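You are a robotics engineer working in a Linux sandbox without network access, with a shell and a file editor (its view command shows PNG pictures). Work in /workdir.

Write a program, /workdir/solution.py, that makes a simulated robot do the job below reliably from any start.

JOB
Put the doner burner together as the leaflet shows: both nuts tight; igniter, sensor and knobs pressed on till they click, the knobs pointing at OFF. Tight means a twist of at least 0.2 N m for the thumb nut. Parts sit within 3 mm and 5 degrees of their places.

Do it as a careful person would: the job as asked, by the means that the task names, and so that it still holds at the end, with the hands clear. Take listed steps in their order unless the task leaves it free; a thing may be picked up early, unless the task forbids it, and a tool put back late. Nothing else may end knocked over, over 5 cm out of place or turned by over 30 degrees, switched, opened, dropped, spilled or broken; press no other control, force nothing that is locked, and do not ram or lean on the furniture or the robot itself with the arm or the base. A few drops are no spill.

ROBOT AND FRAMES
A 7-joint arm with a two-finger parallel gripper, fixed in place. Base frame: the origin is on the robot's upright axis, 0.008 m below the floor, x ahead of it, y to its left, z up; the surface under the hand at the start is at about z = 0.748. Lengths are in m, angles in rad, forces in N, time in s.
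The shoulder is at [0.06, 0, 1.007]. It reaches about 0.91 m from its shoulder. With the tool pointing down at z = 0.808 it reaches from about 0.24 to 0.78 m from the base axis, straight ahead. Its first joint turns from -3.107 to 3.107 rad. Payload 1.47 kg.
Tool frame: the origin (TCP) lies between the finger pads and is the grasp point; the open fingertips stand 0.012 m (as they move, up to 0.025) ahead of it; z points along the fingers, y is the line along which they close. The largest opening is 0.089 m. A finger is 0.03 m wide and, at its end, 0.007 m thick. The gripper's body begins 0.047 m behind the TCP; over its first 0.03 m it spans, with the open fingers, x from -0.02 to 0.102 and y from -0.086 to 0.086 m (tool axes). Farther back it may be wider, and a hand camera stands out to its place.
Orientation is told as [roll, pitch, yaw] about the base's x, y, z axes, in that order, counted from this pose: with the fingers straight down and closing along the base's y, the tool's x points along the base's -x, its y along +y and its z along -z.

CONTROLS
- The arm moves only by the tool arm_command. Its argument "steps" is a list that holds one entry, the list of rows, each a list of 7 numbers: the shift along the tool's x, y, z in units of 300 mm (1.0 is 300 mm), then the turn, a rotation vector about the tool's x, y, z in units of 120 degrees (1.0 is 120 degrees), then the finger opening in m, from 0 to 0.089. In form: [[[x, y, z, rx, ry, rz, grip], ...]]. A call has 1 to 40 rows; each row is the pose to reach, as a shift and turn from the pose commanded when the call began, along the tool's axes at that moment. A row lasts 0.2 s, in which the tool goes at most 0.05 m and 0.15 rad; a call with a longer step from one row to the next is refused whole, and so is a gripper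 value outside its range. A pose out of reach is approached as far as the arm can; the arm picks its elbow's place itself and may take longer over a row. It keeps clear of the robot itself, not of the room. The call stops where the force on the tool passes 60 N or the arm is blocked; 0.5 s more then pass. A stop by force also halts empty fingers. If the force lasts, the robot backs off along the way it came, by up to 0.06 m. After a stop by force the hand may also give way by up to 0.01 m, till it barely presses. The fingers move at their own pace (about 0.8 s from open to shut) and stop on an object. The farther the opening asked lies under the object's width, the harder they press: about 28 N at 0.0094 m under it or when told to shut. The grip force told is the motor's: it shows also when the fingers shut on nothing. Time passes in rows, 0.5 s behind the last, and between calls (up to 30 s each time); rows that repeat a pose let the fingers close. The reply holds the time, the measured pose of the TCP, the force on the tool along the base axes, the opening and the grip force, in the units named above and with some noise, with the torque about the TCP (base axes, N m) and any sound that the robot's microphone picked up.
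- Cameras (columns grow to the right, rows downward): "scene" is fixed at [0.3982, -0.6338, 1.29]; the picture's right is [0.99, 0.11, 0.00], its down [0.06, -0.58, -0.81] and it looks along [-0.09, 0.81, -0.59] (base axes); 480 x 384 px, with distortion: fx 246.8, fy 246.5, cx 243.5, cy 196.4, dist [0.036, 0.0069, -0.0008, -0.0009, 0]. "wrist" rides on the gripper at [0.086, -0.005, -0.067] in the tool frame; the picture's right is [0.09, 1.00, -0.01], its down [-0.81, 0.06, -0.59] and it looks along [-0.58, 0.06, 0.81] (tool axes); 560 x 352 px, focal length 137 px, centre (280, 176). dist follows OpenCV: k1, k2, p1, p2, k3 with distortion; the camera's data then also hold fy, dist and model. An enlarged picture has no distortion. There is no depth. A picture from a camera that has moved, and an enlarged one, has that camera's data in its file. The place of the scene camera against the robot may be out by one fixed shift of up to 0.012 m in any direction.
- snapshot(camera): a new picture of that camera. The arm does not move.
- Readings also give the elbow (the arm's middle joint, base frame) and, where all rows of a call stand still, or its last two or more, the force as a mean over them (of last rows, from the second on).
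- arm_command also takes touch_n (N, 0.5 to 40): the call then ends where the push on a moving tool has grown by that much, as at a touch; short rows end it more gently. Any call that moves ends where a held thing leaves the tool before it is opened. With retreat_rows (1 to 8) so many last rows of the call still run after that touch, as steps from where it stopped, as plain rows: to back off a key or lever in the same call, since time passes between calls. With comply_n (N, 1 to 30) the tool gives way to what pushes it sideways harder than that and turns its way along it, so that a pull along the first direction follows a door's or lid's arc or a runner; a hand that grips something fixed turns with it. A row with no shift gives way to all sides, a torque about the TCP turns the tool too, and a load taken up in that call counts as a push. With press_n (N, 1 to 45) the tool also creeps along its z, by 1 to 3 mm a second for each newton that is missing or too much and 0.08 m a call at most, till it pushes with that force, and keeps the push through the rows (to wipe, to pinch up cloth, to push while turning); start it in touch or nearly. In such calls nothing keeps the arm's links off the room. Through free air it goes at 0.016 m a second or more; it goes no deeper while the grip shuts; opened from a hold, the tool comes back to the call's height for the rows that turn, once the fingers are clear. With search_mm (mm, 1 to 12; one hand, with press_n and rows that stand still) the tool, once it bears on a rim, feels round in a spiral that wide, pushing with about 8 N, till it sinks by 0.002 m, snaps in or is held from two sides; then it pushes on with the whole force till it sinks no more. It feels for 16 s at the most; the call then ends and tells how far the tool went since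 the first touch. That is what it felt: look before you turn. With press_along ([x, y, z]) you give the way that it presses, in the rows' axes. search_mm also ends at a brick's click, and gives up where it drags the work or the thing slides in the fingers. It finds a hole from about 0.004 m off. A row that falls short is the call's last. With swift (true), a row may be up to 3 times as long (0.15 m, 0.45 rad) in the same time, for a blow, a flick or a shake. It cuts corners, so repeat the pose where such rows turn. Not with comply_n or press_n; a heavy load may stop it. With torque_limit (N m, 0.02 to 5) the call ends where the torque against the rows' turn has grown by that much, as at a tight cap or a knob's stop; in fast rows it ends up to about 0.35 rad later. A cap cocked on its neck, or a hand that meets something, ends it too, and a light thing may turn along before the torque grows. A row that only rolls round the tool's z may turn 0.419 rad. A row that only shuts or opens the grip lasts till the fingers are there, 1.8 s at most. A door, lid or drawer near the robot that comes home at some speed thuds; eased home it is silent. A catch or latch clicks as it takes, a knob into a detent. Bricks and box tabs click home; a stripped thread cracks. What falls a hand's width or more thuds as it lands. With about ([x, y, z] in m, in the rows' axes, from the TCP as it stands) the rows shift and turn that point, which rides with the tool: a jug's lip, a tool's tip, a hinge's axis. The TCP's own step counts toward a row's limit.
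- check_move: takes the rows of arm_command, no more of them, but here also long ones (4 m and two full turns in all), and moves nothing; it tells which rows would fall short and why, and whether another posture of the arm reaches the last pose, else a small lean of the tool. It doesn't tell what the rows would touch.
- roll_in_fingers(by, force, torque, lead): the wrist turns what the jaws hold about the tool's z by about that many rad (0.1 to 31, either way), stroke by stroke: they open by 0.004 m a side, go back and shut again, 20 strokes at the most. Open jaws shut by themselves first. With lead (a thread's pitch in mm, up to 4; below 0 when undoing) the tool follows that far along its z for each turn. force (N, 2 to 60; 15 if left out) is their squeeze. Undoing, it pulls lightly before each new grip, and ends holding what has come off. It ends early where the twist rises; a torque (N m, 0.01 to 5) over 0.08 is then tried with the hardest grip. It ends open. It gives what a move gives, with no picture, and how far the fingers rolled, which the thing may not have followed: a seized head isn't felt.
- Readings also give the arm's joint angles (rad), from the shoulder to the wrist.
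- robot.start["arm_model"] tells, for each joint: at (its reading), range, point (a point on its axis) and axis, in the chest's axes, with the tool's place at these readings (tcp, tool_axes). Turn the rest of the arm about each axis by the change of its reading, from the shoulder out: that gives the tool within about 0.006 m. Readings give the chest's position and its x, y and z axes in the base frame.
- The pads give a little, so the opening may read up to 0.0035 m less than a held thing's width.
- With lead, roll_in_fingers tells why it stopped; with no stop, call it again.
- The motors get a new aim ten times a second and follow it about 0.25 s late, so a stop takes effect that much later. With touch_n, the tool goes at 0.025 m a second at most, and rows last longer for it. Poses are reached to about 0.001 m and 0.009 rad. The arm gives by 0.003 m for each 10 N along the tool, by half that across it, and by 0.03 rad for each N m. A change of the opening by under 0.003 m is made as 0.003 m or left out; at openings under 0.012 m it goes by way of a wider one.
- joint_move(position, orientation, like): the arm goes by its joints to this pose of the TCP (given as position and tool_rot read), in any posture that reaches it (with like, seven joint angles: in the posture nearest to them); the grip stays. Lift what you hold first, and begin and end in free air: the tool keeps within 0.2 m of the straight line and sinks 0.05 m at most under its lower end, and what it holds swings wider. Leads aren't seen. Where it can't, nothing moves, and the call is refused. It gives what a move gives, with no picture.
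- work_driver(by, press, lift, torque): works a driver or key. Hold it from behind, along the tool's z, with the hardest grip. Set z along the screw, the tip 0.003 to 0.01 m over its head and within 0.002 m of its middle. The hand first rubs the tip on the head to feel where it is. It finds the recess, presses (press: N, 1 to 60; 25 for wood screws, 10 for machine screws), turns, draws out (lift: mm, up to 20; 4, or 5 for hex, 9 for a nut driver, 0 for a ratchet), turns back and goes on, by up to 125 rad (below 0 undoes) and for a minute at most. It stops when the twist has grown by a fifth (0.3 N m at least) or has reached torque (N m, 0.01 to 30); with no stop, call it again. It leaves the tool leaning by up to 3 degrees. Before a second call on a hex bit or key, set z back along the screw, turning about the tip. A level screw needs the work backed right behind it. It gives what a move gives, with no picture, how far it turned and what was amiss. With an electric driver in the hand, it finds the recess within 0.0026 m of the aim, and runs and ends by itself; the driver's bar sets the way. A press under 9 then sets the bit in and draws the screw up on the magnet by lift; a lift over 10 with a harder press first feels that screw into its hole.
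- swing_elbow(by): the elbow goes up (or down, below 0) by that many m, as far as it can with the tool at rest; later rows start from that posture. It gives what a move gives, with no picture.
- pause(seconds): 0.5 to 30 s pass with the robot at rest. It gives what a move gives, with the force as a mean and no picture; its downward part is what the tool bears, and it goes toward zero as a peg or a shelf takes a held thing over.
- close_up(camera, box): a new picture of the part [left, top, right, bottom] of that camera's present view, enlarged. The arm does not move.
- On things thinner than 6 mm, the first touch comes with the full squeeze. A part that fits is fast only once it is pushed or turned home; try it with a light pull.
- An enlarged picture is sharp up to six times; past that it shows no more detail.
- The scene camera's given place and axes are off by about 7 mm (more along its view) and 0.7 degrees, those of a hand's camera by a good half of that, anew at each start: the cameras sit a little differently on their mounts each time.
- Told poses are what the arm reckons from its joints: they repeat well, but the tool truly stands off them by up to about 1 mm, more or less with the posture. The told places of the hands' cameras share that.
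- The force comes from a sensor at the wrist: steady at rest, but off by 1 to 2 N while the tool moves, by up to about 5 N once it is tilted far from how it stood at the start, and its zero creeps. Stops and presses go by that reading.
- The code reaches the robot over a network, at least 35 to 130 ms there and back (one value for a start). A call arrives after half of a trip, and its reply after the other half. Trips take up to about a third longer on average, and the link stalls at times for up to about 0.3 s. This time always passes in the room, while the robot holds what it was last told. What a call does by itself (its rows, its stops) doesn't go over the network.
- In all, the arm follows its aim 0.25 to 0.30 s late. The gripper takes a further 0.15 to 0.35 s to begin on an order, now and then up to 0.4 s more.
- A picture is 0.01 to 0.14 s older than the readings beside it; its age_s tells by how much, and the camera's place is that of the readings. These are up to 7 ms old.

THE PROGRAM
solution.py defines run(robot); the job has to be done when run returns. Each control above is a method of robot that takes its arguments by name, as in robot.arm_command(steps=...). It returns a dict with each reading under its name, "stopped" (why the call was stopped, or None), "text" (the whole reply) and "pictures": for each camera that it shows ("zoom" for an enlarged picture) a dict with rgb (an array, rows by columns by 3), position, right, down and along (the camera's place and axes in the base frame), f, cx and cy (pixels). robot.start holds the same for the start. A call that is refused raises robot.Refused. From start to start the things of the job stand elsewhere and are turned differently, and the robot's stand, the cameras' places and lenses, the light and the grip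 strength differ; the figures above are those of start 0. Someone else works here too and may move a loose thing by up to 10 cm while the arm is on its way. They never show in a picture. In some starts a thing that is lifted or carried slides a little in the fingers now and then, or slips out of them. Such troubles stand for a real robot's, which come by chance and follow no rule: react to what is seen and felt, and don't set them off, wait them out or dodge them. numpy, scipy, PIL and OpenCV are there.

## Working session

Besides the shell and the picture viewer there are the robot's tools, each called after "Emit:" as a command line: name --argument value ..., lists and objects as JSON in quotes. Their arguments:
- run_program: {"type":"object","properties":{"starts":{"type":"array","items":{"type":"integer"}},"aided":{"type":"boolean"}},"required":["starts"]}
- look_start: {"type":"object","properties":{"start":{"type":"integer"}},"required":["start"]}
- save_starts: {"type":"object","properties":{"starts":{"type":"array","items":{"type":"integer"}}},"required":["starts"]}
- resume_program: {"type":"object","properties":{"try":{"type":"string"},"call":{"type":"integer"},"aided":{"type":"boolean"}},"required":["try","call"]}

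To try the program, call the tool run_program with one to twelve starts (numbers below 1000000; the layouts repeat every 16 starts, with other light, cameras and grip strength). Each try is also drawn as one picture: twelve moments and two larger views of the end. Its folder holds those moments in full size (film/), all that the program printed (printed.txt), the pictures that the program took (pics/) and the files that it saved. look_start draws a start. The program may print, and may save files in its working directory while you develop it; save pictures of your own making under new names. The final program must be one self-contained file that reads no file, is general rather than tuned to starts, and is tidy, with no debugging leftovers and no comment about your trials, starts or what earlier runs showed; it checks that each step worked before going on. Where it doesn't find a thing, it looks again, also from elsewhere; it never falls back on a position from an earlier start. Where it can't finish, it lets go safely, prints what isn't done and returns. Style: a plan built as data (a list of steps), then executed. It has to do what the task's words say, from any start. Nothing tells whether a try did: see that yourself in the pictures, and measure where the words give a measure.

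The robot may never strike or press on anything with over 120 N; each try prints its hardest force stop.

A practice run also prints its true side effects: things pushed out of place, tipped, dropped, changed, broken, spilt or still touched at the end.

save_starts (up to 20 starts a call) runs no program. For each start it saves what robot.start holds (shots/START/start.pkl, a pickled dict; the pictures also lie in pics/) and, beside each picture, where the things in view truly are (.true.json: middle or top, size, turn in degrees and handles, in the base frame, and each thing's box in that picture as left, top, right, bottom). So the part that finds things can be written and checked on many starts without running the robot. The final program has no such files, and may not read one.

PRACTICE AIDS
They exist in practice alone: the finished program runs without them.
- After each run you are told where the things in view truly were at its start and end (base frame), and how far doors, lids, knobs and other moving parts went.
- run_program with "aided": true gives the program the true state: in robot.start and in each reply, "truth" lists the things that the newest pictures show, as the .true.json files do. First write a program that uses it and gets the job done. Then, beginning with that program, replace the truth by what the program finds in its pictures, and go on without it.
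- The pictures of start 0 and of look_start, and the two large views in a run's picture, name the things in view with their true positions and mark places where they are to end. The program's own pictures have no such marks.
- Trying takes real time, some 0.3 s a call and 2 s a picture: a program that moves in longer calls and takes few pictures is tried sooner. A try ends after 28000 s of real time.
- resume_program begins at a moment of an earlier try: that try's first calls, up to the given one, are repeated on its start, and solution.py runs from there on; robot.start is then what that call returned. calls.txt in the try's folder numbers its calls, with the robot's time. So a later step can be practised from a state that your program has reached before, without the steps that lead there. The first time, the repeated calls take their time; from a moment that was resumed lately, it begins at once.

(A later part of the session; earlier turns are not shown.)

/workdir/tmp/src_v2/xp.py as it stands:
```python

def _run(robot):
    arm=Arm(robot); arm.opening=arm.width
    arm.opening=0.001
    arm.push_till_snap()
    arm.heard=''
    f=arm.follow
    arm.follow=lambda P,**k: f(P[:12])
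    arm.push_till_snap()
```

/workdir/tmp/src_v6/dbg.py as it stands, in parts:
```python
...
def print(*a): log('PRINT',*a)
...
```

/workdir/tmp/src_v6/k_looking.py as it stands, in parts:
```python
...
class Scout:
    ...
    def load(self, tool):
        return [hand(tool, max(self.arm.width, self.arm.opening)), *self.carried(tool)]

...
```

```bash
cd /workdir && cat src/f_search.py src/dbg.py src/drop.py; cat build.py sm ctx tmp/ed.py; ls runs | tail -20
```

```text
# ---------------------------------------------------------------- searching pictures for things

@dataclass(frozen=True)
class Looks:
    """What a kind looks like. Tones are brightness, warmth and greenness against the table's."""
    low: tuple
    high: tuple
    swatches: np.ndarray    # points of the shape that have such a tone
    cell: float             # the grain of the search
    period: float           # the turn about its axis after which it looks the same; 0 if it is round

    def likeness(self, tone):
        outside = np.maximum(np.maximum(self.low - tone, tone - self.high), 0) / [0.15, 0.05, 0.05]
        return np.exp(-(outside ** 2).sum(-1))


def patch(xs, ys, zs):
    return np.stack(np.meshgrid(xs, ys, zs), -1).reshape(-1, 3)


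PROBE_SWATCHES = patch([-2, 2], [-2, 2], [18, 24, 30])
LOOKS = {
    "case": Looks((-3, -1, -1), (-0.15, 1, 1), np.vstack([patch(range(-125, 126, 50), [25, 45], 0),
                                                          patch(range(-45, 46, 10), [-62, -34], 0)]), 0.004, 2 * np.pi),
    "board": Looks((-0.5, 0.4, -0.3), (0.7, 1.1, 0.3), patch(range(-100, 101, 50), [-60, 0, 60], 8), 0.004, 2 * np.pi),
    "rest": Looks((-0.8, 0.35, -0.3), (0.9, 1.2, 0.3), patch([-105, 105], range(-30, 31, 10), 14), 0.003, np.pi),
    "guard": Looks((-0.6, 0.05, -0.2), (2, 0.5, 0.2), patch([-168, -156, 156, 168], [-18, 18], 8), 0.003, np.pi),
    "tile": Looks((-0.2, 0.05, -0.2), (2, 0.75, 0.2), patch([-24, -8, 8, 24], [-14, 0, 14], 6), 0.002, np.pi),
    "igniter": Looks((-0.6, 0.05, -0.2), (2, 0.62, 0.15), PROBE_SWATCHES, 0.001, 0),
    "sensor": Looks((-1.6, 0.78, -0.5), (0.1, 3.2, 0.45), PROBE_SWATCHES, 0.001, 0),
    "spacer": Looks((-3, -0.3, -0.3), (-0.45, 0.75, 0.3), patch([-4, 4], [-4, 4], [8, 14]), 0.001, 0),
    "nut": Looks((-1.0, 0.15, -0.05), (2, 2.5, 0.7), ring_samples(0, 0, 11, 9, 5)[:, :3], 0.001, 0),
    "knob": Looks((-3, 0.0, -0.3), (0.1, 0.5, 0.3), ring_samples(0, 0, 8, 13, 7)[:, :3], 0.002, 2 * np.pi),
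}


def tones(view, blur):
    red, green, blue = np.moveaxis(np.log(cv2.GaussianBlur(view.rgb, (0, 0), blur) + 10), -1, 0)
    bright = (red + green + blue) / 3
    return np.dstack([bright - np.median(bright), red - blue, green - (red + blue) / 2])


class Sheet:
    """Views laid flat onto the level z, as a grid of tones."""

    def __init__(self, views, z, cell):
        corners = np.vstack([v.onto_level(patch([0, v.width], [0, v.height], 0)[:, :2], z) for v in views])
        low, high = np.clip([corners.min(0), corners.max(0)], [0.0, -1.0, 0], [1.1, 1.0, 2])
        axes = [np.arange(low[i], high[i] + 2 * cell, cell) for i in (0, 1)]
        self.points = np.stack(np.meshgrid(*axes, z, indexing="ij"), -1)[:, :, 0]
        self.z, self.cell = z, cell
        self.tones = np.zeros(self.points.shape, np.float32)
        off_centre = np.full(self.points.shape[:2], np.inf)
        for view in views:
            pixels = view.project(self.points)
            offset = np.abs(pixels / [view.width, view.height] - 0.5).max(-1)
            better = (offset < off_centre) & (offset < 0.5)
            better[better] = view.sees(self.points[better])
            if better.any():
                blur = 0.4 * cell / np.median(view.pixel_size(self.points[better]))
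                self.tones[better] = sample(tones(view, blur), pixels[better])
                off_centre[better] = offset[better]
        self.seen = np.isfinite(off_centre)

    @cached_property
    def grain(self):
        """The way that edges run, as complex numbers of twice their angle, up to 1 in size."""
        dx, dy = (ndimage.gaussian_filter(self.tones, (0.6, 0.6, 0), order) for order in ((1, 0, 0), (0, 1, 0)))
        way = ndimage.gaussian_filter(((dy - 1j * dx) ** 2).sum(-1), 0.7)
        size = ndimage.gaussian_filter((dx ** 2 + dy ** 2).sum(-1), 0.7)
        return (way / (size + 0.03 ** 2) * ndimage.binary_erosion(self.seen, iterations=3)).astype(np.complex64)

    def likeness(self, looks, table_tone):
        return (looks.likeness(self.tones - table_tone) * self.seen).astype(np.float32)

    def shadow(self, points, eye):
        """Where the points appear on the sheet."""
        return eye + (points - eye) * (self.z - eye[2]) / (points[..., 2:] - eye[2])

    def best_place(self, body, eye, spots, likeness):
        """Tries the body's middle at each of the spots (cell numbers). Gives the best score and body."""
        samples = body.shape.visible_edges(body.into(eye))
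        samples = samples[::len(samples) // 130 + 1]
        middle = self.shadow(body.middle, eye)

        def cells(local):
            steps = np.round((self.shadow(body.out(local), eye) - middle) / self.cell).astype(int)
            return spots[:, None] + steps[:, 0] * self.seen.shape[1] + steps[:, 1]

        ends = [self.shadow(body.out(samples[:, :3] + t * samples[:, 3:6]), eye) for t in (0, 0.1)]
        way = (unit(ends[1] - ends[0]) @ [1, -1j, 0]).astype(np.complex64) ** 2
        score = (self.grain.take(cells(samples[:, :3]), mode="clip") @ way).real / len(way)
        score *= likeness.take(cells(LOOKS[body.kind].swatches), mode="clip").mean(1)
        shift = self.points.reshape(-1, 3)[spots[score.argmax()]] - middle
        return score.max(), body.at(body.pose.shifted(shift * (eye[2] - body.middle[2]) / (eye[2] - self.z)))

    def best_turn(self, body, eye, spots, likeness):
        """Like best_place, but also turns the body: coarsely, and finely if that looks promising."""
        def best_among(yaws):
            return best_of(self.best_place(body.at(body.pose.turned(UP * yaw, body.middle)), eye, spots, likeness)
                           for yaw in yaws)

        yaws = yaws_to_try(body.kind, LOOKS[body.kind].period if abs(body.axis[2]) > 0.9 else 2 * np.pi)
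        best = best_among(yaws[::3])
        return best_among(yaws) if best[0] > 0.4 and len(yaws) > 1 else best


def resting(kind, scale, R, foot):
    """A body with these axes whose middle is over the point foot and which rests on its level."""
    body = Body(kind, SHAPES[kind], Pose(R=R), scale)
    return body.at(Pose(foot - [*body.middle[:2], body.cloud[:, 2].min()], R))


def yaws_to_try(kind, period):
    step = 1.5 * LOOKS[kind].cell / (SHAPES[kind].radius * MM)
    return np.linspace(0, period, int(period / step) + 1, endpoint=False)


def best_of(scored):
    return max(scored, key=lambda pair: pair[0], default=(0.0, None))


def best_first(scored):
    return sorted(scored, key=lambda pair: -pair[0])


def level_fit(views, body, others=(), size=0.0):
    """Fits a roughly placed body that stays on its level; it may grow or shrink by about size."""
    looks = LOOKS[body.kind]
    turns = looks.period > 0 or abs(body.axis[2]) < 0.9
    windows = np.geomspace(1 + 2 * looks.cell / MM, 1, 6)
    return fit(views, body, [0.02, 0.02, 0, 0, 0, 0.3 * turns, size], windows, others)


def best_match(views, bodies, others=()):
    return best_of((match(views, body, others), body) for body in bodies)


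def pointed(views, knob):
    """The upright knob, turned so that its mark lies on the white stripe."""
    strips = np.stack([patch(x, range(5, 15), 28) for x in (0, -3.6, 3.6)])

    def stripe(view, body):
        image, _ = view.layer(0.7 * MM / view.pixel_size(body.middle))
        middle, *flanks = sample(image, view.project(body.out(strips)))[..., 0].mean(1)
        return middle - max(flanks)

    turned = [knob.at(knob.pose.turned(knob.axis * angle)) for angle in np.arange(0, 2 * np.pi, 0.06)]
    return max(turned, key=lambda body: sum(stripe(view, body) for view in views))


def in_fingers(view, part, tool):
    """Where a held part is, which may have slid down the fingers or tipped between them."""
    pads = tool.out([0, 0, 0.015])

    def merit(body):
        moved = body.pose * part.pose.inverse()
        slid = np.abs((moved.out(pads) - pads) @ tool.R)
        return match([view], body) - slid @ [40, 0, 8] - 0.7 * norm(turn_vector(moved.R))

    tips = np.linspace(-0.18, 0.18, 13 if part.kind == "guard" else 5)
    starts = [part.at(part.pose.turned(tool.R[:, 1] * tip, pads).shifted(tool.R @ slide * MM))
              for tip in tips for slide in patch([-2.5, 0, 2.5], 0, range(0, 13, 3))]
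    spread = [0.0003, 0.001, 0.002, 0.01, 0.03, 0.01, 0]
    return max((fit([view], body, spread, (2.5, 1.5, 1, 0.7), axes=tool.R) for body in starts), key=merit)


def find_large(kind, views, level, table_tone, scales, allowed):
    """The best place on a level for one of the large flat things, with its score."""
    looks = LOOKS[kind]
    sheet = Sheet(views, resting(kind, 1, np.eye(3), UP * level).out(looks.swatches[0])[2], looks.cell)
    likeness = sheet.likeness(looks, table_tone)
    busy = ndimage.uniform_filter(np.abs(sheet.grain), 9) > 0.25
    spots = np.flatnonzero((busy | (likeness > 0.5)) & allowed(sheet.points))
    return best_of(sheet.best_place(resting(kind, scale, turn_z(yaw), UP * level), 100 * UP, spots, likeness)
                   for scale in scales for yaw in yaws_to_try(kind, looks.period) if len(spots))


def largest_patch(mask):
    labels, _ = ndimage.label(mask)
    return labels == np.bincount(labels.ravel(), minlength=2)[1:].argmax() + 1


def find_leaflet(sheet, table_tone, case):
    """The room that the leaflet takes: it leans back from the front edge of the pale patch behind the case."""
    pale = sheet.likeness(LOOKS["guard"], table_tone) > 0.5
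    pale &= (case.into(sheet.points)[..., 1] > 88) & (norm(sheet.points - case.middle) < 0.5)
    points = sheet.points[largest_patch(ndimage.binary_opening(ndimage.binary_closing(pale, iterations=2), iterations=3))]
    if len(points) * sheet.cell ** 2 < 0.01:
        return None
    fronts = []
    for yaw in np.arange(-0.7, 0.7, 0.02):
        R = case.pose.R @ turn_z(yaw)
        local = points @ R
        front = local[local[:, 1] < np.percentile(local[:, 1], 0.5) + 0.02]
        fronts.append((len(front), (R, front.min(0), front.max(0))))
    R, low, high = best_of(fronts)[1]
    shape = Shape([Box(-15, (high[0] - low[0]) / MM + 15, 0, 350, -12, 0)], grain=12)
    return Body("leaflet", shape, Pose(R @ low, R @ turn([1.0, 0, 0])))


# ---- development only
import pickle, time
np.set_printoptions(precision=4,suppress=True,linewidth=200)
_L=open('log.txt','w')
def log(*a): _L.write(' '.join(map(str,a))+'\n'); _L.flush()
_SKIP=('time_s','position','tool_rot','ft_force','ft_torque','grip_width','gripper_force','joint angles','elbow','joints allow','chest','mean force','taken')
_read=Arm.read
def _rd(s,r):
    import sys
    _read(s,r); ex=[l.split('; the commanded')[0].replace('the force on the tool changed by as much as was asked','TOUCH') for l in r['text'].split('\n') if not l.startswith(_SKIP)]
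    f=sys._getframe(1); st=[]
    while f and f.f_code.co_name!='run':
        if f.f_code.co_name not in('follow','w','call','move'): st.append(f.f_code.co_name)
        f=f.f_back
    y,l=yaw_and_lean(s.pose.R); q=r['joint angles']
    log('  t%.1f'%r['time_s'],'<'.join(st[:2]),s.pose.p,'y%.2f l%.2f q3 %.2f q7 %.2f'%(y,norm(l),q[2],q[6]),'F',s.force.round(1),'T',s.torque,'w%.1f %.0f'%(s.width*1000,r['gripper_force']),*ex)
    return r
Arm.read=_rd
VIEWS=[]; TRUTH={}
_cu=Eye.close_up
def _close(s,*a,**k):
    import sys
    v=_cu(s,*a,**k); v.n=len(VIEWS)
    VIEWS.append(1)
    with open('views.pkl','ab') as f: pickle.dump(dict(n=v.n,by=sys._getframe(1).f_code.co_name,t=s.arm.reply['time_s'],png=cv2.imencode('.png',v.rgb.astype('u1'))[1],f=v.f,c=v.centre+0.5,p=v.told.p,R=v.told.R,mount=(s.mount.p,s.mount.R),tool=(s.arm.pose.p,s.arm.pose.R),w=s.arm.width,truth=TRUTH.get('last')),f)
    return v
Eye.close_up=_close
class Spy:
    def __init__(s,r): s._r=r
    def __getattr__(s,n):
        f=getattr(s._r,n)
        if n not in('close_up','snapshot'): return f
        def w(**k):
            r=f(**k); TRUTH['last']=r.get('truth'); return r
        return w

def print(*a): log('PRINT',*a)
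def _d(b):
    return None if b is None else '%s%s yaw%.0f tilt%.0f'%(b.kind,b.middle,np.degrees(bearing(b.pose.R[:,0])),np.degrees(angle_between(b.axis,UP)))
_NM={'tile':'burner tile','spacer':'spacer','nut':'thumb nut','knob':'gas knob','igniter':'spark igniter','sensor':'flame sensor','guard':'burner guard','case':'burner case'}
def _t(b):
    T=[t for t in TRUTH.get('last') or [] if t['name']==_NM.get(b.kind)]
    if not T: return ''
    t=min(T,key=lambda t:norm(t['centre']-b.middle)); return 'TRUE d%s yaw%d tilt%d'%(((t['centre']-b.middle)*1000).round(1),t['yaw'],t['tilt'])
_match=match
def match(views,body,others=()):
    import sys
    m=_match(views,body,others); f=sys._getframe(1)
    if f.f_code.co_name[0]!='<' and f.f_code.co_name not in('merit','recognise'): log('    match',f.f_code.co_name,'v%s'%[v.n for v in views][-2:],'%.2f'%m,_d(body),_t(body))
    return m
def _wrap(cls,name,pre=None,post=None):
    f=getattr(cls,name)
    def w(s,*a,**k):
        if pre: log(*pre(s,*a,**k))
        r=f(s,*a,**k)
        if post: log(*post(s,r,*a,**k))
        return r
    setattr(cls,name,w)
_T0=time.process_time()
_wrap(Fitter,'do',lambda s,st:('STEP',st.name,'cpu%.0f'%(time.process_time()-_T0)))
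_wrap(Scene,'recognise',None,lambda s,r,V,g:('  RECOG',{'check':'check'}.get(__import__('sys')._getframe(2).f_code.co_name,'inspect'),'v%s'%[v.n for v in V],_d(g),'->',_d(r[1]),'%.2f'%r[0],_t(r[1])))
_wrap(Fitter,'check',None,lambda s,r,st:('  CHECKED',st.name,'%.1f'%r))
_wrap(Strokes,'turn',None,lambda s,r,l,tw,p:('  TWIST' if tw>0.2 else '  stroke',tw,r,'%.1f'%s.turned))
_wrap(Fitter,'pick',lambda s,p,g:('  PICK',_d(p),'lean%.0f roll%.1f play%.0f'%(np.degrees(angle_between(-UP,g.tool.R[:,2])),roll(g.tool),1000*(g.opening-g.width))))
_wrap(Fitter,'set_down',lambda s,*a:('  SETDOWN',s.held.kind))
_run=run
def run(robot):
    import traceback
    try: _run(Spy(robot))
    except Exception: log('CRASH',traceback.format_exc())
    log('END')


# ---- development only: lets each part fall once on its way, to practise the recovery
_rng=np.random.default_rng(); _dropped=set()
_put=Fitter.put_in
def _put_in(s,step):
    if step not in _dropped and step.kind in DROP_KINDS and step.name not in ('tile 2','tile 3'):
        _dropped.add(step); arm=s.arm
        tool=s.seating(step,s.held,s.held_width,s.scene.obstacles(),False)[1]
        a,b=s.free_way(tool,OVER_CASE); up,on=poses_between(arm.aim,a,0.025),poses_between(a,b,0.035); P=up+on
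        i=_rng.integers(len(up)) if _rng.random()<0.4 else len(up)+_rng.integers(max(1,len(on)-2))
        arm.follow(P[:i]); w=arm.opening; arm.opening=arm.width+0.006; arm.follow(P[i:i+2]); log('PRINT DROP',step.name,arm.pose.p,'h%.0f'%((arm.pose.p[2]-s.scene.table_z)*1000))
        arm.grip(w); raise Trouble('dropped')
    _put(s,step)
Fitter.put_in=_put_in
Fitter.screw=lambda *a:None
DROP_KINDS=set(HOLDS)
_co=carry_out
def carry_out(f,step):
    import traceback
    try: _co(f,step)
    except Lost as e: log('PRINT FAILED',step.name,e)
    except Exception: log('CRASH',traceback.format_exc())
"""build.py [extra pieces...] -> solution.py = src/[a-y]_*.py + extras (src/NAME.py)"""
import sys,glob
fs=sorted(glob.glob('/workdir/src/[a-y]_*.py'))+[f'/workdir/src/{n}.py' for n in sys.argv[1:]]
t=''.join(open(f).read() for f in fs); compile(t,'solution.py','exec'); open('/workdir/solution.py','w').write(t); print(len(t.splitlines()),'lines')
#!/bin/sh
# summary of a run number
for d in /workdir/runs/$1_start*; do echo "== $d $(grep -c STEP $d/log.txt) steps"; grep -E "PRINT|CRASH|SETDOWN|Error|line [0-9]+" $d/log.txt | cut -c1-220; grep TWIST $d/log.txt | awk '{printf "%s", substr($3,1,1)} END {print ""}'; done
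#!/bin/sh
# ctx RUN_START pattern before after [max]
sed 's/  */ /g' /workdir/runs/$1/log.txt | grep -m${5:-1} -B$3 -A$4 -E "$2" | cut -c1-${6:-230}
def sub(f,a,b):
    s=open(f).read(); assert s.count(a)==1,(f,a,s.count(a)); open(f,'w').write(s.replace(a,b))
def between(f,a,b,new):
    s=open(f).read(); i=s.index(a); j=s.index(b,i) if b else len(s); open(f,'w').write(s[:i]+new+s[j:])
A,B,C,D,E,F,G,H,I,J,K,L,M=sorted(__import__('glob').glob('/workdir/src/[a-y]_*.py'))
024_start51
024_start52
024_start53
024_start54
024_start55
024_start56
025_start64
025_start65
025_start66
025_start67
025_start68
025_start69
026_start70
026_start71
026_start72
026_start73
026_start74
026_start75
026_start76
026_start77
```

```bash
cd /workdir && ./ctx 026_start76 "does not get there" 40 12 1 200
```

```text
 t1485.3 lower<pick [ 0.4894 -0.3103 0.7774] y1.17 l0.53 q3 -0.22 q7 2.06 F [ 0.4 -0.5 0.2] T [0.08 0.05 0.01] w53.2 0
 t1486.9 grip<pick [ 0.4893 -0.3103 0.7774] y1.17 l0.53 q3 -0.22 q7 2.06 F [ 0.2 -0.5 0.4] T [0.07 0.02 0.02] w39.6 26
 t1488.1 go<pick [ 0.4899 -0.3104 0.7978] y1.17 l0.53 q3 -0.22 q7 2.03 F [ 0.2 -0.5 0. ] T [0.06 0.02 0.01] w39.6 26
 SETDOWN knob
 t1489.3 go<fly_over [ 0.4895 -0.3105 0.8515] y1.17 l0.53 q3 -0.22 q7 1.96 F [ 0.4 -0.3 -0.2] T [0.02 0.06 0. ] w39.6 26
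 t1493.3 go<fly_over [ 0.4551 -0.2833 0.8495] y2.62 l0.55 q3 0.14 q7 -0.02 F [ 0.2 -0.1 -0.9] T [0.01 0.1 0.05] w39.6 26
 match sight_held v[247] 0.69 knob[ 0.439 -0.2745 0.8317] yaw150 tilt90 TRUE d[1. 0.5 0.3] yaw-149 tilt89
 t1494.8 go<fly_over [ 0.4556 -0.2831 0.8493] y2.62 l0.54 q3 0.14 q7 -0.02 F [ 0.2 -0.2 -0.8] T [0.01 0.11 0.04] w39.6 26
 t1495.8 go<travel [ 0.4563 -0.2836 0.7898] y2.62 l0.54 q3 0.13 q7 -0.01 F [ 0.7 -0.4 -0.2] T [0.02 0.12 0.05] w39.6 26
 t1498.5 lower<lay_down [ 0.4556 -0.2833 0.775 ] y2.62 l0.54 q3 0.12 q7 -0.01 F [ 0.2 0. -0.1] T [-0.01 0.11 0.05] w39.6 26 stopped in row 10: TOUCH
 t1499.6 lower<lay_down [ 0.4556 -0.2832 0.775 ] y2.62 l0.54 q3 0.12 q7 -0.01 F [ 0.3 -0.3 0.1] T [0.05 0.09 0.03] w39.6 26 stopped in row 2: TOUCH
 t1500.8 grip<let_go [ 0.4556 -0.2832 0.775 ] y2.62 l0.54 q3 0.12 q7 -0.01 F [ 0.3 -0.3 -0.4] T [0.04 0.09 0.03] w46.4 0
 t1502.2 let_go<lay_down [ 0.4562 -0.2828 0.8154] y2.62 l0.54 q3 0.12 q7 -0.02 F [ 0.4 -0.2 -0.5] T [0.01 0.12 0.04] w46.4 0
 t1503.2 go<fly_over [ 0.4559 -0.2826 0.8403] y2.62 l0.54 q3 0.12 q7 -0.02 F [ 0.3 -0.4 -0.9] T [0.06 0.13 0.02] w46.4 0
 t1506.2 go<fly_over [ 0.4352 -0.2712 0.8603] y1.71 l0.00 q3 0.00 q7 0.80 F [ 0.3 -0.2 -0.2] T [0.03 0.07 0.04] w46.4 0
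 t1509.3 go<fly_over [ 0.4372 -0.2791 0.8605] y-2.97 l0.00 q3 0.08 q7 -0.80 F [ 0.1 -0.6 -0.1] T [0.08 0.04 0.04] w46.4 0
 RECOG inspect v[248, 249] knob[ 0.4397 -0.2744 0.757 ] yaw25 tilt90 -> knob[ 0.4424 -0.2709 0.7565] yaw-117 tilt91 1.04 TRUE d[ 0.6 -0.1 0.5] yaw-120 tilt90
 PICK knob[ 0.4424 -0.2709 0.7565] yaw-117 tilt91 lean37 roll-0.1 play14
 t1514.0 go<fly_over [ 0.4385 -0.2674 0.8397] y2.62 l0.64 q3 1.31 q7 -0.86 F [-0.4 -0.7 0.8] T [0.11 0.03 0.11] w53.6 0
 t1515.1 keep_elbow_up<fly_over [ 0.4388 -0.2679 0.8399] y2.62 l0.64 q3 1.18 q7 -0.61 F [-0.1 -0.4 0.6] T [0.08 0.04 0.07] w53.6 0 out of reach, approached as far as the arm can: row 1
 t1520.5 rise<fly_over [ 0.4389 -0.2676 1.0652] y2.62 l0.64 q3 -0.73 q7 0.41 F [-0.2 -0.7 0.4] T [0.1 0.02 0.1 ] w53.6 0
 t1522.3 swing_to<unfold [ 0.4282 -0.2595 1.1075] y2.53 l0.00 q3 -0.04 q7 0.01 F [ 0.2 -0.7 0. ] T [0.1 0.06 0.04] w53.6 0
 t1525.7 go<fly_over [ 0.4371 -0.2677 0.84 ] y2.63 l0.64 q3 1.41 q7 -1.14 F [-0.2 -0.4 0.5] T [0.06 0.02 0.07] w53.2 0
 t1527.0 keep_elbow_up<fly_over [ 0.4375 -0.2666 0.8394] y2.63 l0.64 q3 1.28 q7 -0.77 F [ 0. -0.4 0.5] T [0.07 0.03 0.08] w53.6 0 out of reach, approached as far as the arm can: row 1
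 match pick v[250] 0.83 knob[ 0.4428 -0.2714 0.7565] yaw-118 tilt91 TRUE d[0.2 0.4 0.5] yaw-120 tilt90
 t1528.1 go<settle [ 0.4382 -0.2671 0.815 ] y2.63 l0.64 q3 1.10 q7 -0.79 F [ 0. -0.2 0.5] T [0.05 0.06 0.05] w53.6 0
 t1528.9 go<settle [ 0.4381 -0.2682 0.816 ] y2.62 l0.65 q3 1.11 q7 -0.78 F [-0.2 -0.4 0.5] T [0.07 0.02 0.07] w53.6 0
 t1531.3 lower<pick [ 0.438 -0.2683 0.7729] y2.62 l0.65 q3 0.95 q7 -0.82 F [-0.1 -0.5 0.5] T [0.07 0.02 0.07] w53.6 0
 t1532.9 grip<pick [ 0.438 -0.2683 0.773 ] y2.62 l0.65 q3 0.95 q7 -0.82 F [-0.3 -0.6 0.8] T [0.07 0. 0.1 ] w39.2 24
 t1534.1 go<pick [ 0.4381 -0.2687 0.7927] y2.62 l0.65 q3 1.00 q7 -0.79 F [ 0.1 -0.8 -0.1] T [0.1 0.02 0.1 ] w39.2 24
 SETDOWN knob
 t1535.4 go<fly_over [ 0.4378 -0.2683 0.8487] y2.62 l0.65 q3 1.34 q7 -0.64 F [-0.1 -0.6 0.3] T [0.08 0.02 0.08] w39.2 23
 t1539.0 go<fly_over [ 0.4418 -0.2636 0.8455] y-2.46 l0.49 q3 1.31 q7 -3.07 F [ 0.3 -0.8 -0.8] T [0.04 0.03 0.02] w39.2 24 out of reach, approached as far as the arm can: row 13 (row 13: joint 7 at it
 t1539.9 keep_elbow_up<fly_over [ 0.4419 -0.2634 0.8454] y-2.46 l0.49 q3 1.31 q7 -3.06 F [ 0.4 -0.6 -0.3] T [0.08 0.05 0.03] w39.2 23 out of reach, approached as far as the arm can: row 1
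 t1540.7 rise<fly_over [ 0.4414 -0.2643 0.8505] y-2.47 l0.50 q3 1.34 q7 -3.06 F [ 0.1 -0.4 -0.1] T [0.06 0.02 0.05] w39.2 24 out of reach, approached as far as the arm can: row 1 (row 1: joint 7 at it
 t1544.4 go<swing_to [ 0.4305 -0.2557 1.0986] y2.58 l0.02 q3 0.38 q7 -3.06 F [ 0.4 -0.3 -0.4] T [0.05 0.09 0.05] w39.2 23 out of reach, approached as far as the arm can: row 13 (row 13: joint 6, 7 at 
 t1546.6 go<fly_over [ 0.4348 -0.2561 0.9975] y-2.98 l0.24 q3 1.53 q7 -3.06 F [ 0.4 -0.5 -0.4] T [0.07 0.08 0.03] w39.2 24 out of reach, approached as far as the arm can: row 8 (row 8: joint 6, 7 at i
 t1547.5 keep_elbow_up<fly_over [ 0.4347 -0.2561 0.9977] y-2.98 l0.24 q3 1.53 q7 -3.06 F [ 0.3 -0.7 -0.1] T [0.11 0.06 0.03] w39.2 23 out of reach, approached as far as the arm can: row 1
 t1548.3 rise<fly_over [ 0.4338 -0.2553 1.0027] y-2.99 l0.24 q3 1.55 q7 -3.06 F [ 0.4 -0.2 -0.2] T [0.02 0.07 0.03] w39.2 23 out of reach, approached as far as the arm can: row 1 (row 1: joint 6, 7 at
 t1550.8 go<swing_to [ 0.4319 -0.2529 1.098 ] y2.62 l0.03 q3 0.46 q7 -3.06 F [ 0.2 -0.4 -0.5] T [0.06 0.06 0.04] w39.2 23 out of reach, approached as far as the arm can: row 8 (row 8: joint 6, 7 at it
PRINT knob 1: the arm does not get there
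 t1551.6 rise<free_hand [ 0.4317 -0.2531 1.0976] y2.62 l0.03 q3 0.46 q7 -3.06 F [ 0.1 -0.3 -0.6] T [0.06 0.03 0.04] w39.2 24
 SETDOWN knob
 t1553.8 go<fly_over [ 0.4282 -0.2471 0.995 ] y-2.94 l0.26 q3 1.56 q7 -3.06 F [ 0.3 -0.3 -0.4] T [0.04 0.07 0.04] w39.2 23 out of reach, approached as far as the arm can: row 8 (row 8: joint 6, 7 at i
 t1554.8 keep_elbow_up<fly_over [ 0.428 -0.2472 0.9953] y-2.94 l0.26 q3 1.56 q7 -3.06 F [ 0.2 -0.5 -0.4] T [0.06 0.05 0.04] w39.2 23 out of reach, approached as far as the arm can: row 1
 t1555.5 rise<fly_over [ 0.4272 -0.2458 1.0008] y-2.94 l0.26 q3 1.57 q7 -3.06 F [ 0.4 -0.2 -0.4] T [0.03 0.08 0.03] w39.2 24 out of reach, approached as far as the arm can: row 1 (row 1: joint 6, 7 at
 t1558.6 go<swing_to [ 0.4325 -0.2506 1.1018] y2.60 l0.03 q3 0.39 q7 -3.06 F [-0.1 -0.2 -0.4] T [0.04 0.02 0.04] w39.2 23 out of reach, approached as far as the arm can: row 8 (row 8: joint 6, 7 at it
 t1560.9 go<fly_over [ 0.4278 -0.2457 0.9931] y-2.91 l0.26 q3 1.57 q7 -3.06 F [ 0.1 -0.6 -0.1] T [0.09 0.03 0.04] w39.2 24 out of reach, approached as far as the arm can: row 8 (row 8: joint 6, 7 at i
 t1561.8 keep_elbow_up<fly_over [ 0.4278 -0.2457 0.9932] y-2.92 l0.26 q3 1.57 q7 -3.06 F [ 0.2 -0.5 -0.3] T [0.07 0.04 0.04] w39.2 23 out of reach, approached as far as the arm can: row 1
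 t1562.7 rise<fly_over [ 0.4268 -0.2441 0.9987] y-2.93 l0.26 q3 1.58 q7 -3.05 F [ 0.4 -0.5 -0.3] T [0.08 0.07 0.03] w39.2 24 out of reach, approached as far as the arm can: row 1 (row 1: joint 6, 7 at
 t1565.0 go<swing_to [ 0.4342 -0.2475 1.1021] y2.61 l0.03 q3 0.41 q7 -3.06 F [ 0.1 -0.5 -0.9] T [0.07 0.05 0.04] w39.2 23 out of reach, approached as far as the arm can: row 8 (row 8: joint 6, 7 at it
PRINT freeing the hand: the arm does not get there
 t1565.8 rise<free_hand [ 0.4337 -0.2478 1.1015] y2.61 l0.03 q3 0.41 q7 -3.06 F [ 0.1 -0.2 -0.7] T [0.07 0.06 0.04] w39.2 23
```

```bash
cd /workdir && python3 - <<'E'
import pickle
s=pickle.load(open('shots/0/start.pkl','rb'))
print(s.keys())
import pprint; pprint.pprint(s['arm_model'])
print(s['text'])
E
grep -n "joints allow" -r runs/026_start76/*.txt | head -3
```

```text
dict_keys(['stopped', 'text', 'time_s', 'position', 'tool_rot', 'ft_force', 'ft_torque', 'grip_width', 'gripper_force', 'joint angles', 'elbow', 'chest position', 'chest axes', 'pictures', 'arm_model'])
{'at': [0.79779, 0.03997, 0.02409, 1.72857, -0.00035, 1.37305, -2.31937],
 'axis': [[0.0, 0.0, 1.0],
          [-0.7158, 0.6983, 0.0],
          [0.0279, 0.0286, 0.9992],
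          [-0.7324, 0.6808, 0.001],
          [0.6674, 0.7183, -0.1965],
          [-0.7325, 0.6808, 0.0006],
          [-0.0005, 0.0003, -1.0]],
 'point': [[0.06, 0.0, 0.0],
           [0.06, 0.0, 0.0],
           [0.0682, 0.0084, 0.2928],
           [0.1039, 0.0468, 0.2907],
           [0.3429, 0.3039, 0.2993],
           [0.3429, 0.3039, 0.2993],
           [0.3946, 0.3596, 0.2023]],
 'range': [[-3.05433, 3.05433],
           [-2.02458, 2.05949],
           [-3.05433, 3.05433],
           [-0.05236, 3.15905],
           [-3.05433, 3.05433],
           [-1.65806, 3.10669],
           [-3.05433, 3.05433]],
 'slides': [False, False, False, False, False, False, False],
 'tcp': [0.3945, 0.3597, 0.0525],
 'tool_axes': [[-1.0, 0.0002, 0.0005],
               [0.0002, 1.0, 0.0003],
               [-0.0005, 0.0003, -1.0]]}
time_s: 0.0
position: [0.3945, 0.3597, 1.0594]
tool_rot: [0.0, 0.0, 0.0]
ft_force: [0.0, 0.0, 0.0]
ft_torque: [0.0, 0.0, 0.0]
grip_width: 0.0888
gripper_force: 0.1
joint angles: [0.798, 0.04, 0.024, 1.728, 0.0, 1.374, -2.32]
elbow: [0.104, 0.0468, 1.298]
chest position: [-0.0002, -0.0, 1.0069]
chest axes: [[1.0, 0.0, 0.0], [0.0, 1.0, 0.0], [0.0, 0.0, 1.0]]
```

```bash
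cd /workdir && cat tmp/xp.sh src/xp.py; grep -n "PRINT" runs/026_start70/log.txt | head -40; head -3 runs/026_start76/calls.txt; awk '$0 ~ /15(3[0-9]|4[0-9]|50)\./' runs/026_start76/calls.txt | head -20 | cut -c1-150
```

```text
#!/bin/sh
# experiment: body of run(robot) on stdin, with arm defined
cd /workdir; { echo; echo "def _run(robot):"; echo "    arm=Arm(robot); arm.opening=arm.width"; sed 's/^/    /'; } > src/xp.py; python3 build.py dbg xp

def _run(robot):
    arm=Arm(robot); arm.opening=arm.width
    arm.opening=arm.width-0.0105
    rng=np.random.default_rng(1); R0=arm.pose.R; z0=0.8245
    def attempt(how):
        t0=arm.reply['time_s']
        for n in range(5):
            left=arm.lower(Pose(np.append(arm.aim.p[:2],z0),arm.aim.R))
            if left<0.003 or n==4: break
            arm.jiggle(0.018) if how=='jig' else arm.feel_for_hole()
        return n,round(left*1000,1),round(arm.reply['time_s']-t0)
    def case():
        T=robot._r.snapshot(camera='scene')['truth']; return [(t['centre'],t['yaw'],t['tilt']) for t in T if t['name'] in('burner case','burner guard')]
    log('RESULT first',attempt('jig'),case())
    home=Pose(np.append(arm.pose.p[:2],z0),attitude(yaw_and_lean(arm.pose.R)[0]))
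    for i in range(14):
        arm.go(home.shifted(-0.005*UP),0.003); arm.go(home.shifted(0.032*UP),0.005)
        if i%2==0: off=np.append(rng.uniform(0.002,0.0035)*heading(rng.uniform(0,7))[:2],0); dy=rng.uniform(-0.008,0.008)
        arm.settle(home.turned(UP*dy).shifted(off+0.032*UP))
        how=('jig','mm')[i%2]
        r=attempt(how)
        log('RESULT',how,off*1000,round(dy,3),r,case())
        if r[1]>3:
            arm.go(home.shifted(0.04*UP),0.005); log('RESULT again',attempt('jig'))
61:PRINT tile 1: row 1 steps farther than a row can; nothing moved
179:PRINT DROP tile 4 [0.5426 0.2734 0.8871] h142
181:PRINT tile 4: dropped
240:PRINT DROP igniter [0.6412 0.0123 0.9028] h158
242:PRINT igniter: dropped
284:PRINT igniter: the arm was stopped (stopped in row 1: the held thing left the tool; the commanded pose is now the measured one)
334:PRINT DROP sensor [ 0.6434 -0.1132  0.9027] h158
336:PRINT sensor: dropped
353:PRINT sensor: the arm was stopped (stopped in row 3: the held thing left the tool; the commanded pose is now the measured one)
427:PRINT DROP spacer 1 [0.7108 0.0857 0.8927] h148
429:PRINT spacer 1: dropped
509:PRINT DROP spacer 2 [ 0.6763 -0.0371  0.8909] h146
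511:PRINT spacer 2: dropped
556:PRINT DROP guard [0.5764 0.1378 0.8811] h136
558:PRINT guard: dropped
592:PRINT guard: the fingers find no way to the guard
599:PRINT guard: the fingers find no way to the guard
606:PRINT guard: the fingers find no way to the guard
613:PRINT guard: the fingers find no way to the guard
620:PRINT guard: the fingers find no way to the guard
622:PRINT FAILED guard guard failed time and again
638:PRINT DROP nut 1 [ 0.3222 -0.2825  0.8907] h146
640:PRINT nut 1: dropped
805:PRINT FAILED nut 2 no nut was found
820:PRINT DROP knob 1 [0.6042 0.0428 0.8999] h155
822:PRINT knob 1: dropped
943:PRINT knob 2: row 1 steps farther than a row can; nothing moved
1 0.0 s snapshot
2 3.5 s joint_move
3 6.5 s joint_move
809 1531.3 s arm_command
810 1532.9 s arm_command
811 1534.1 s arm_command
812 1535.4 s arm_command
813 1539.0 s arm_command
814 1539.9 s swing_elbow
815 1540.7 s arm_command
816 1544.4 s arm_command
817 1546.6 s arm_command
818 1547.5 s swing_elbow
819 1548.3 s arm_command
820 1550.8 s arm_command
```

```bash
cd /workdir && ./ctx 026_start70 "no way to the guard" 14 3 1 220; cat tmp/c3.py tmp/ov.py; sed -n 1,60p tmp/b18.py
```

```text
 t1055.9 swing_to<sweep [0.3735 0.6203 1.0549] y-2.05 l0.23 q3 0.02 q7 0.01 F [-0.1 -0.6 -0.6] T [ 0.1 -0.02 0. ] w47.9 0
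 t1057.2 swing_to<sweep [0.61 0.4265 1.0556] y-2.48 l0.23 q3 0.01 q7 0.01 F [ 0. -0.7 -0.7] T [ 0.12 -0.02 0.02] w47.9 0
 t1059.4 swing_to<sweep [0.7378 0.1566 1.0556] y-2.92 l0.23 q3 -0.01 q7 0.00 F [ 0.4 -0.6 -0.6] T [0.1 0.03 0.03] w47.9 0
 t1060.7 swing_to<sweep [ 0.7396 -0.1481 1.0553] y2.92 l0.23 q3 -0.01 q7 0.00 F [ 0.2 -0.6 -0.7] T [0.09 0.01 0.02] w47.9 0
 t1062.1 swing_to<sweep [ 0.6108 -0.4235 1.0553] y2.48 l0.23 q3 -0.02 q7 -0.00 F [ 0.2 -0.7 -0.7] T [0.08 0.02 0.02] w47.9 0
 t1063.5 swing_to<sweep [ 0.3767 -0.6177 1.0548] y2.04 l0.23 q3 -0.03 q7 0.00 F [ 0.1 -0.5 -0.8] T [0.07 0.02 0.01] w47.9 0
 t1072.8 go<fly_over [0.5352 0.044 0.9111] y3.14 l0.00 q3 0.46 q7 0.14 F [ 0.1 -0.3 -0.6] T [0.05 0.01 0.01] w47.9 0
 t1074.5 go<fly_over [0.4983 0.2226 0.9107] y-2.77 l0.01 q3 0.73 q7 0.21 F [ 0. -0.5 -0.8] T [ 0.1 -0.01 0.01] w47.9 0
 t1075.4 keep_elbow_up<fly_over [0.4986 0.2225 0.9102] y-2.77 l0.01 q3 0.73 q7 0.21 F [ 0.3 -0.5 -0.6] T [0.08 0.05 0.01] w47.9 0 out of reach, approached as far as the arm can: row 1
 RECOG inspect v[178, 179] guard[0.5656 0.1397 0.763 ] yaw101 tilt0 -> guard[0.5623 0.1383 0.7498] yaw100 tilt0 1.14 TRUE d[-0.3 0.7 0.2] yaw100 tilt0
 t1081.8 go<fly_over [0.5312 0.0433 0.8981] y3.13 l0.00 q3 0.52 q7 0.15 F [ 0.2 -0.5 -0.5] T [0.09 0.03 0.01] w47.9 0
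 t1083.5 go<fly_over [0.4956 0.223 0.8963] y-2.77 l0.00 q3 0.68 q7 0.21 F [ 0.1 -0.3 -0.7] T [0.06 0.01 0. ] w47.9 0
 t1084.4 keep_elbow_up<fly_over [0.4957 0.2228 0.8967] y-2.77 l0.01 q3 0.68 q7 0.21 F [ 0.3 -0.7 -0.5] T [0.11 0.04 0. ] w47.9 0 out of reach, approached as far as the arm can: row 1
 RECOG inspect v[180, 181] guard[0.5623 0.1383 0.7498] yaw100 tilt0 -> guard[0.5621 0.1384 0.7498] yaw100 tilt0 1.18 TRUE d[-0.1 0.6 0.2] yaw100 tilt0
PRINT guard: the fingers find no way to the guard
 t1089.7 rise<free_hand [0.4957 0.2228 0.8967] y-2.77 l0.00 q3 0.68 q7 0.21 F [ 0.3 -0.6 -0.4] T [0.08 0.03 0.01] w47.9 0
STEP guard cpu269
 t1091.3 go<fly_over [0.5309 0.0437 0.898 ] y3.13 l0.00 q3 0.48 q7 0.15 F [ 0.3 -0.7 -0.5] T [0.11 0.04 0.01] w47.9 0
import sys; sys.path.insert(0,'/workdir/tmp')
from b17 import *
def get(a):
    run,n=a.split(':'); n=int(n); V=views_of(run); scene=scene_of(run,V)
    m=next(x for x in (re.search(r'RECOG \w+ v\[%d, (\d+)\] (\w+)\[(.*?)\] yaw(\S+)'%n,l) for l in open(f'runs/{run}/log.txt')) if x)
    vs=[V[n],V[int(m[1])]]; kind=m[2]; p=np.array(m[3].split(),float); t=setup(scene,vs,kind,p)
    return scene,vs,body_at(scene,kind,dict(centre=p,yaw=float(m[4]))),t
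if __name__=='__main__':
  for a in '024_start49:35 024_start49:71 024_start56:29 024_start56:65 024_start56:70'.split():
    scene,vs,g,t=get(a); others=[b for b in scene.things() if b is not scene.board]; b=body_at(scene,'tile',t)
    e,f=best_of((evidence(vs,f,others),f) for s in patch([-1,0,1],[-1,0,1],[-1.5,0,1.5]) for f in [fit(vs,b.at(b.pose.shifted(s*MM)),[.002,.002,.002,0,0,.02,0],(1,0.7,0.7),others)])
    print(a,'%.2f'%e,(t['centre']-f.middle)*1000,(f.bottom-scene.table_z)*1000,scene.scale)
"""ov.py run:n ... overlay of recognise's result on the view pair starting at n"""
import sys; sys.path.insert(0,'/workdir/tmp')
from b17 import *
rows=[]
for a in sys.argv[1:]:
    run,n=a.split(':'); n=int(n); V=views_of(run); scene=scene_of(run,V)
    m=[re.search(r'RECOG \w+ v\[%d, (\d+)\] (\w+)\[(.*?)\] yaw(\S+)'%n,l) for l in open(f'runs/{run}/log.txt')]; m=next(x for x in m if x)
    vs=[V[n],V[int(m[1])]]; kind=m[2]; p=np.array(m[3].split(),float); t=setup(scene,vs,kind,p); g=body_at(scene,kind,dict(centre=p,yaw=float(m[4])))
    sc,r=scene.recognise(vs,g); print(sc); print(a,t,r and (r.middle*1000,match(vs,r)),'table',scene.table_z)
    rows.append(np.hstack([sq(draw(v,[r or g],k=2,crop=2.6*g.radius+0.02),380) for v in vs]))
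if len(rows)%2: rows.append(rows[0]*0)
cv2.imwrite('tmp/o.png',np.vstack([np.hstack(rows[i:i+2]) for i in range(0,len(rows),2)]))
"""regrasp chains for fallen parts"""
import os; os.environ['OMP_NUM_THREADS']='1'; os.environ['OPENBLAS_NUM_THREADS']='1'
import sys; sys.path.insert(0,'/workdir')
from lib import *
from multiprocessing import Pool
def mk(run):
    V=views_of(run); sc=scene_of(run,V); S=[v for v in V if v.by=='sweep'][:15]
    for t in {(u['name'],*np.round(u['centre'],2)):u for u in truths(S)}.values():
        k=NAMES.get(t['name'])
        if k in HOLDS: sc.loose.append(body_at(sc,k,t))
    F=Fitter.__new__(Fitter); F.scene=sc; return F
def chain(F,part):
    sc=F.scene; step=[s for s in PLAN if s.kind==part.kind][0]; holds=HOLDS[part.kind]; out=''; t0=time.time()
    for _ in range(5):
        ob,spot=sc.obstacles(part),sc.free_spot(part)
        g=best_grasp(part,[h for h in holds if np.isfinite(h.spare)],ob,lambda h,w:F.seating(step,h,w,ob)[0],0.55 if step.kind=='tile' else MOST_LEAN)
        if g:
            tool=F.seating(step,part.at(g.tool.inverse()*part.pose),g.width,ob)[1]
            return out+'IN(%.0f,%.0f) %.0fs'%(np.degrees(lean_of(g.tool)),np.degrees(lean_of(tool)),time.time()-t0)
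        g=best_grasp(part,holds,ob,lambda h,w:least_crowded(landings(h,w,spot),w,ob)[0])
        if not g: return out+'NOWAY %.0fs'%(time.time()-t0)
        held=part.at(g.tool.inverse()*part.pose); tool=least_crowded(landings(held,g.width,spot),g.width,ob)[1]
        part=held.at(tool*held.pose); tilt=np.degrees(angle_between(part.axis,UP))
        out+='(%.0f,%.0f)t%.0f f%.0f > '%(np.degrees(lean_of(g.tool)),np.degrees(lean_of(tool)),tilt,(part.bottom-sc.table_z)*1000)
        R=turn(swing(part.axis,UP))@part.pose.R if tilt<45 else part.pose.R
        part=resting(part.kind,sc.scale,R,np.append(part.middle[:2],sc.table_z))
    return out+'LOOP'
def one(a):
    kind,tilt,spin,yaw=a
    p=resting(kind,F.scene.scale,turn_z(np.radians(yaw))@turn([np.radians(tilt),0,0])@turn_z(np.radians(spin)),np.array([0.5,0,F.scene.table_z]))
    spot=F.scene.free_spot(p); p=p.at(p.pose.shifted((spot-p.middle)*[1,1,0]))
    return f'{a} '+chain(F,p)
if __name__=='__main__':
    F=mk(sys.argv[1])
    cases=[(k,t,s,y) for k,t,s in [('spacer',90,0),('sensor',90,0),('nut',90,0),('nut',180,0),('nut',35,0),('knob',130,0),('knob',130,90),('knob',180,0),('knob',90,0),('tile',30,0),('tile',30,90),('tile',90,0),('tile',90,90)] for y in (0,90,200,300)]
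    with Pool(2) as p:
        for l in p.imap(one,cases): print(l,flush=True)
```

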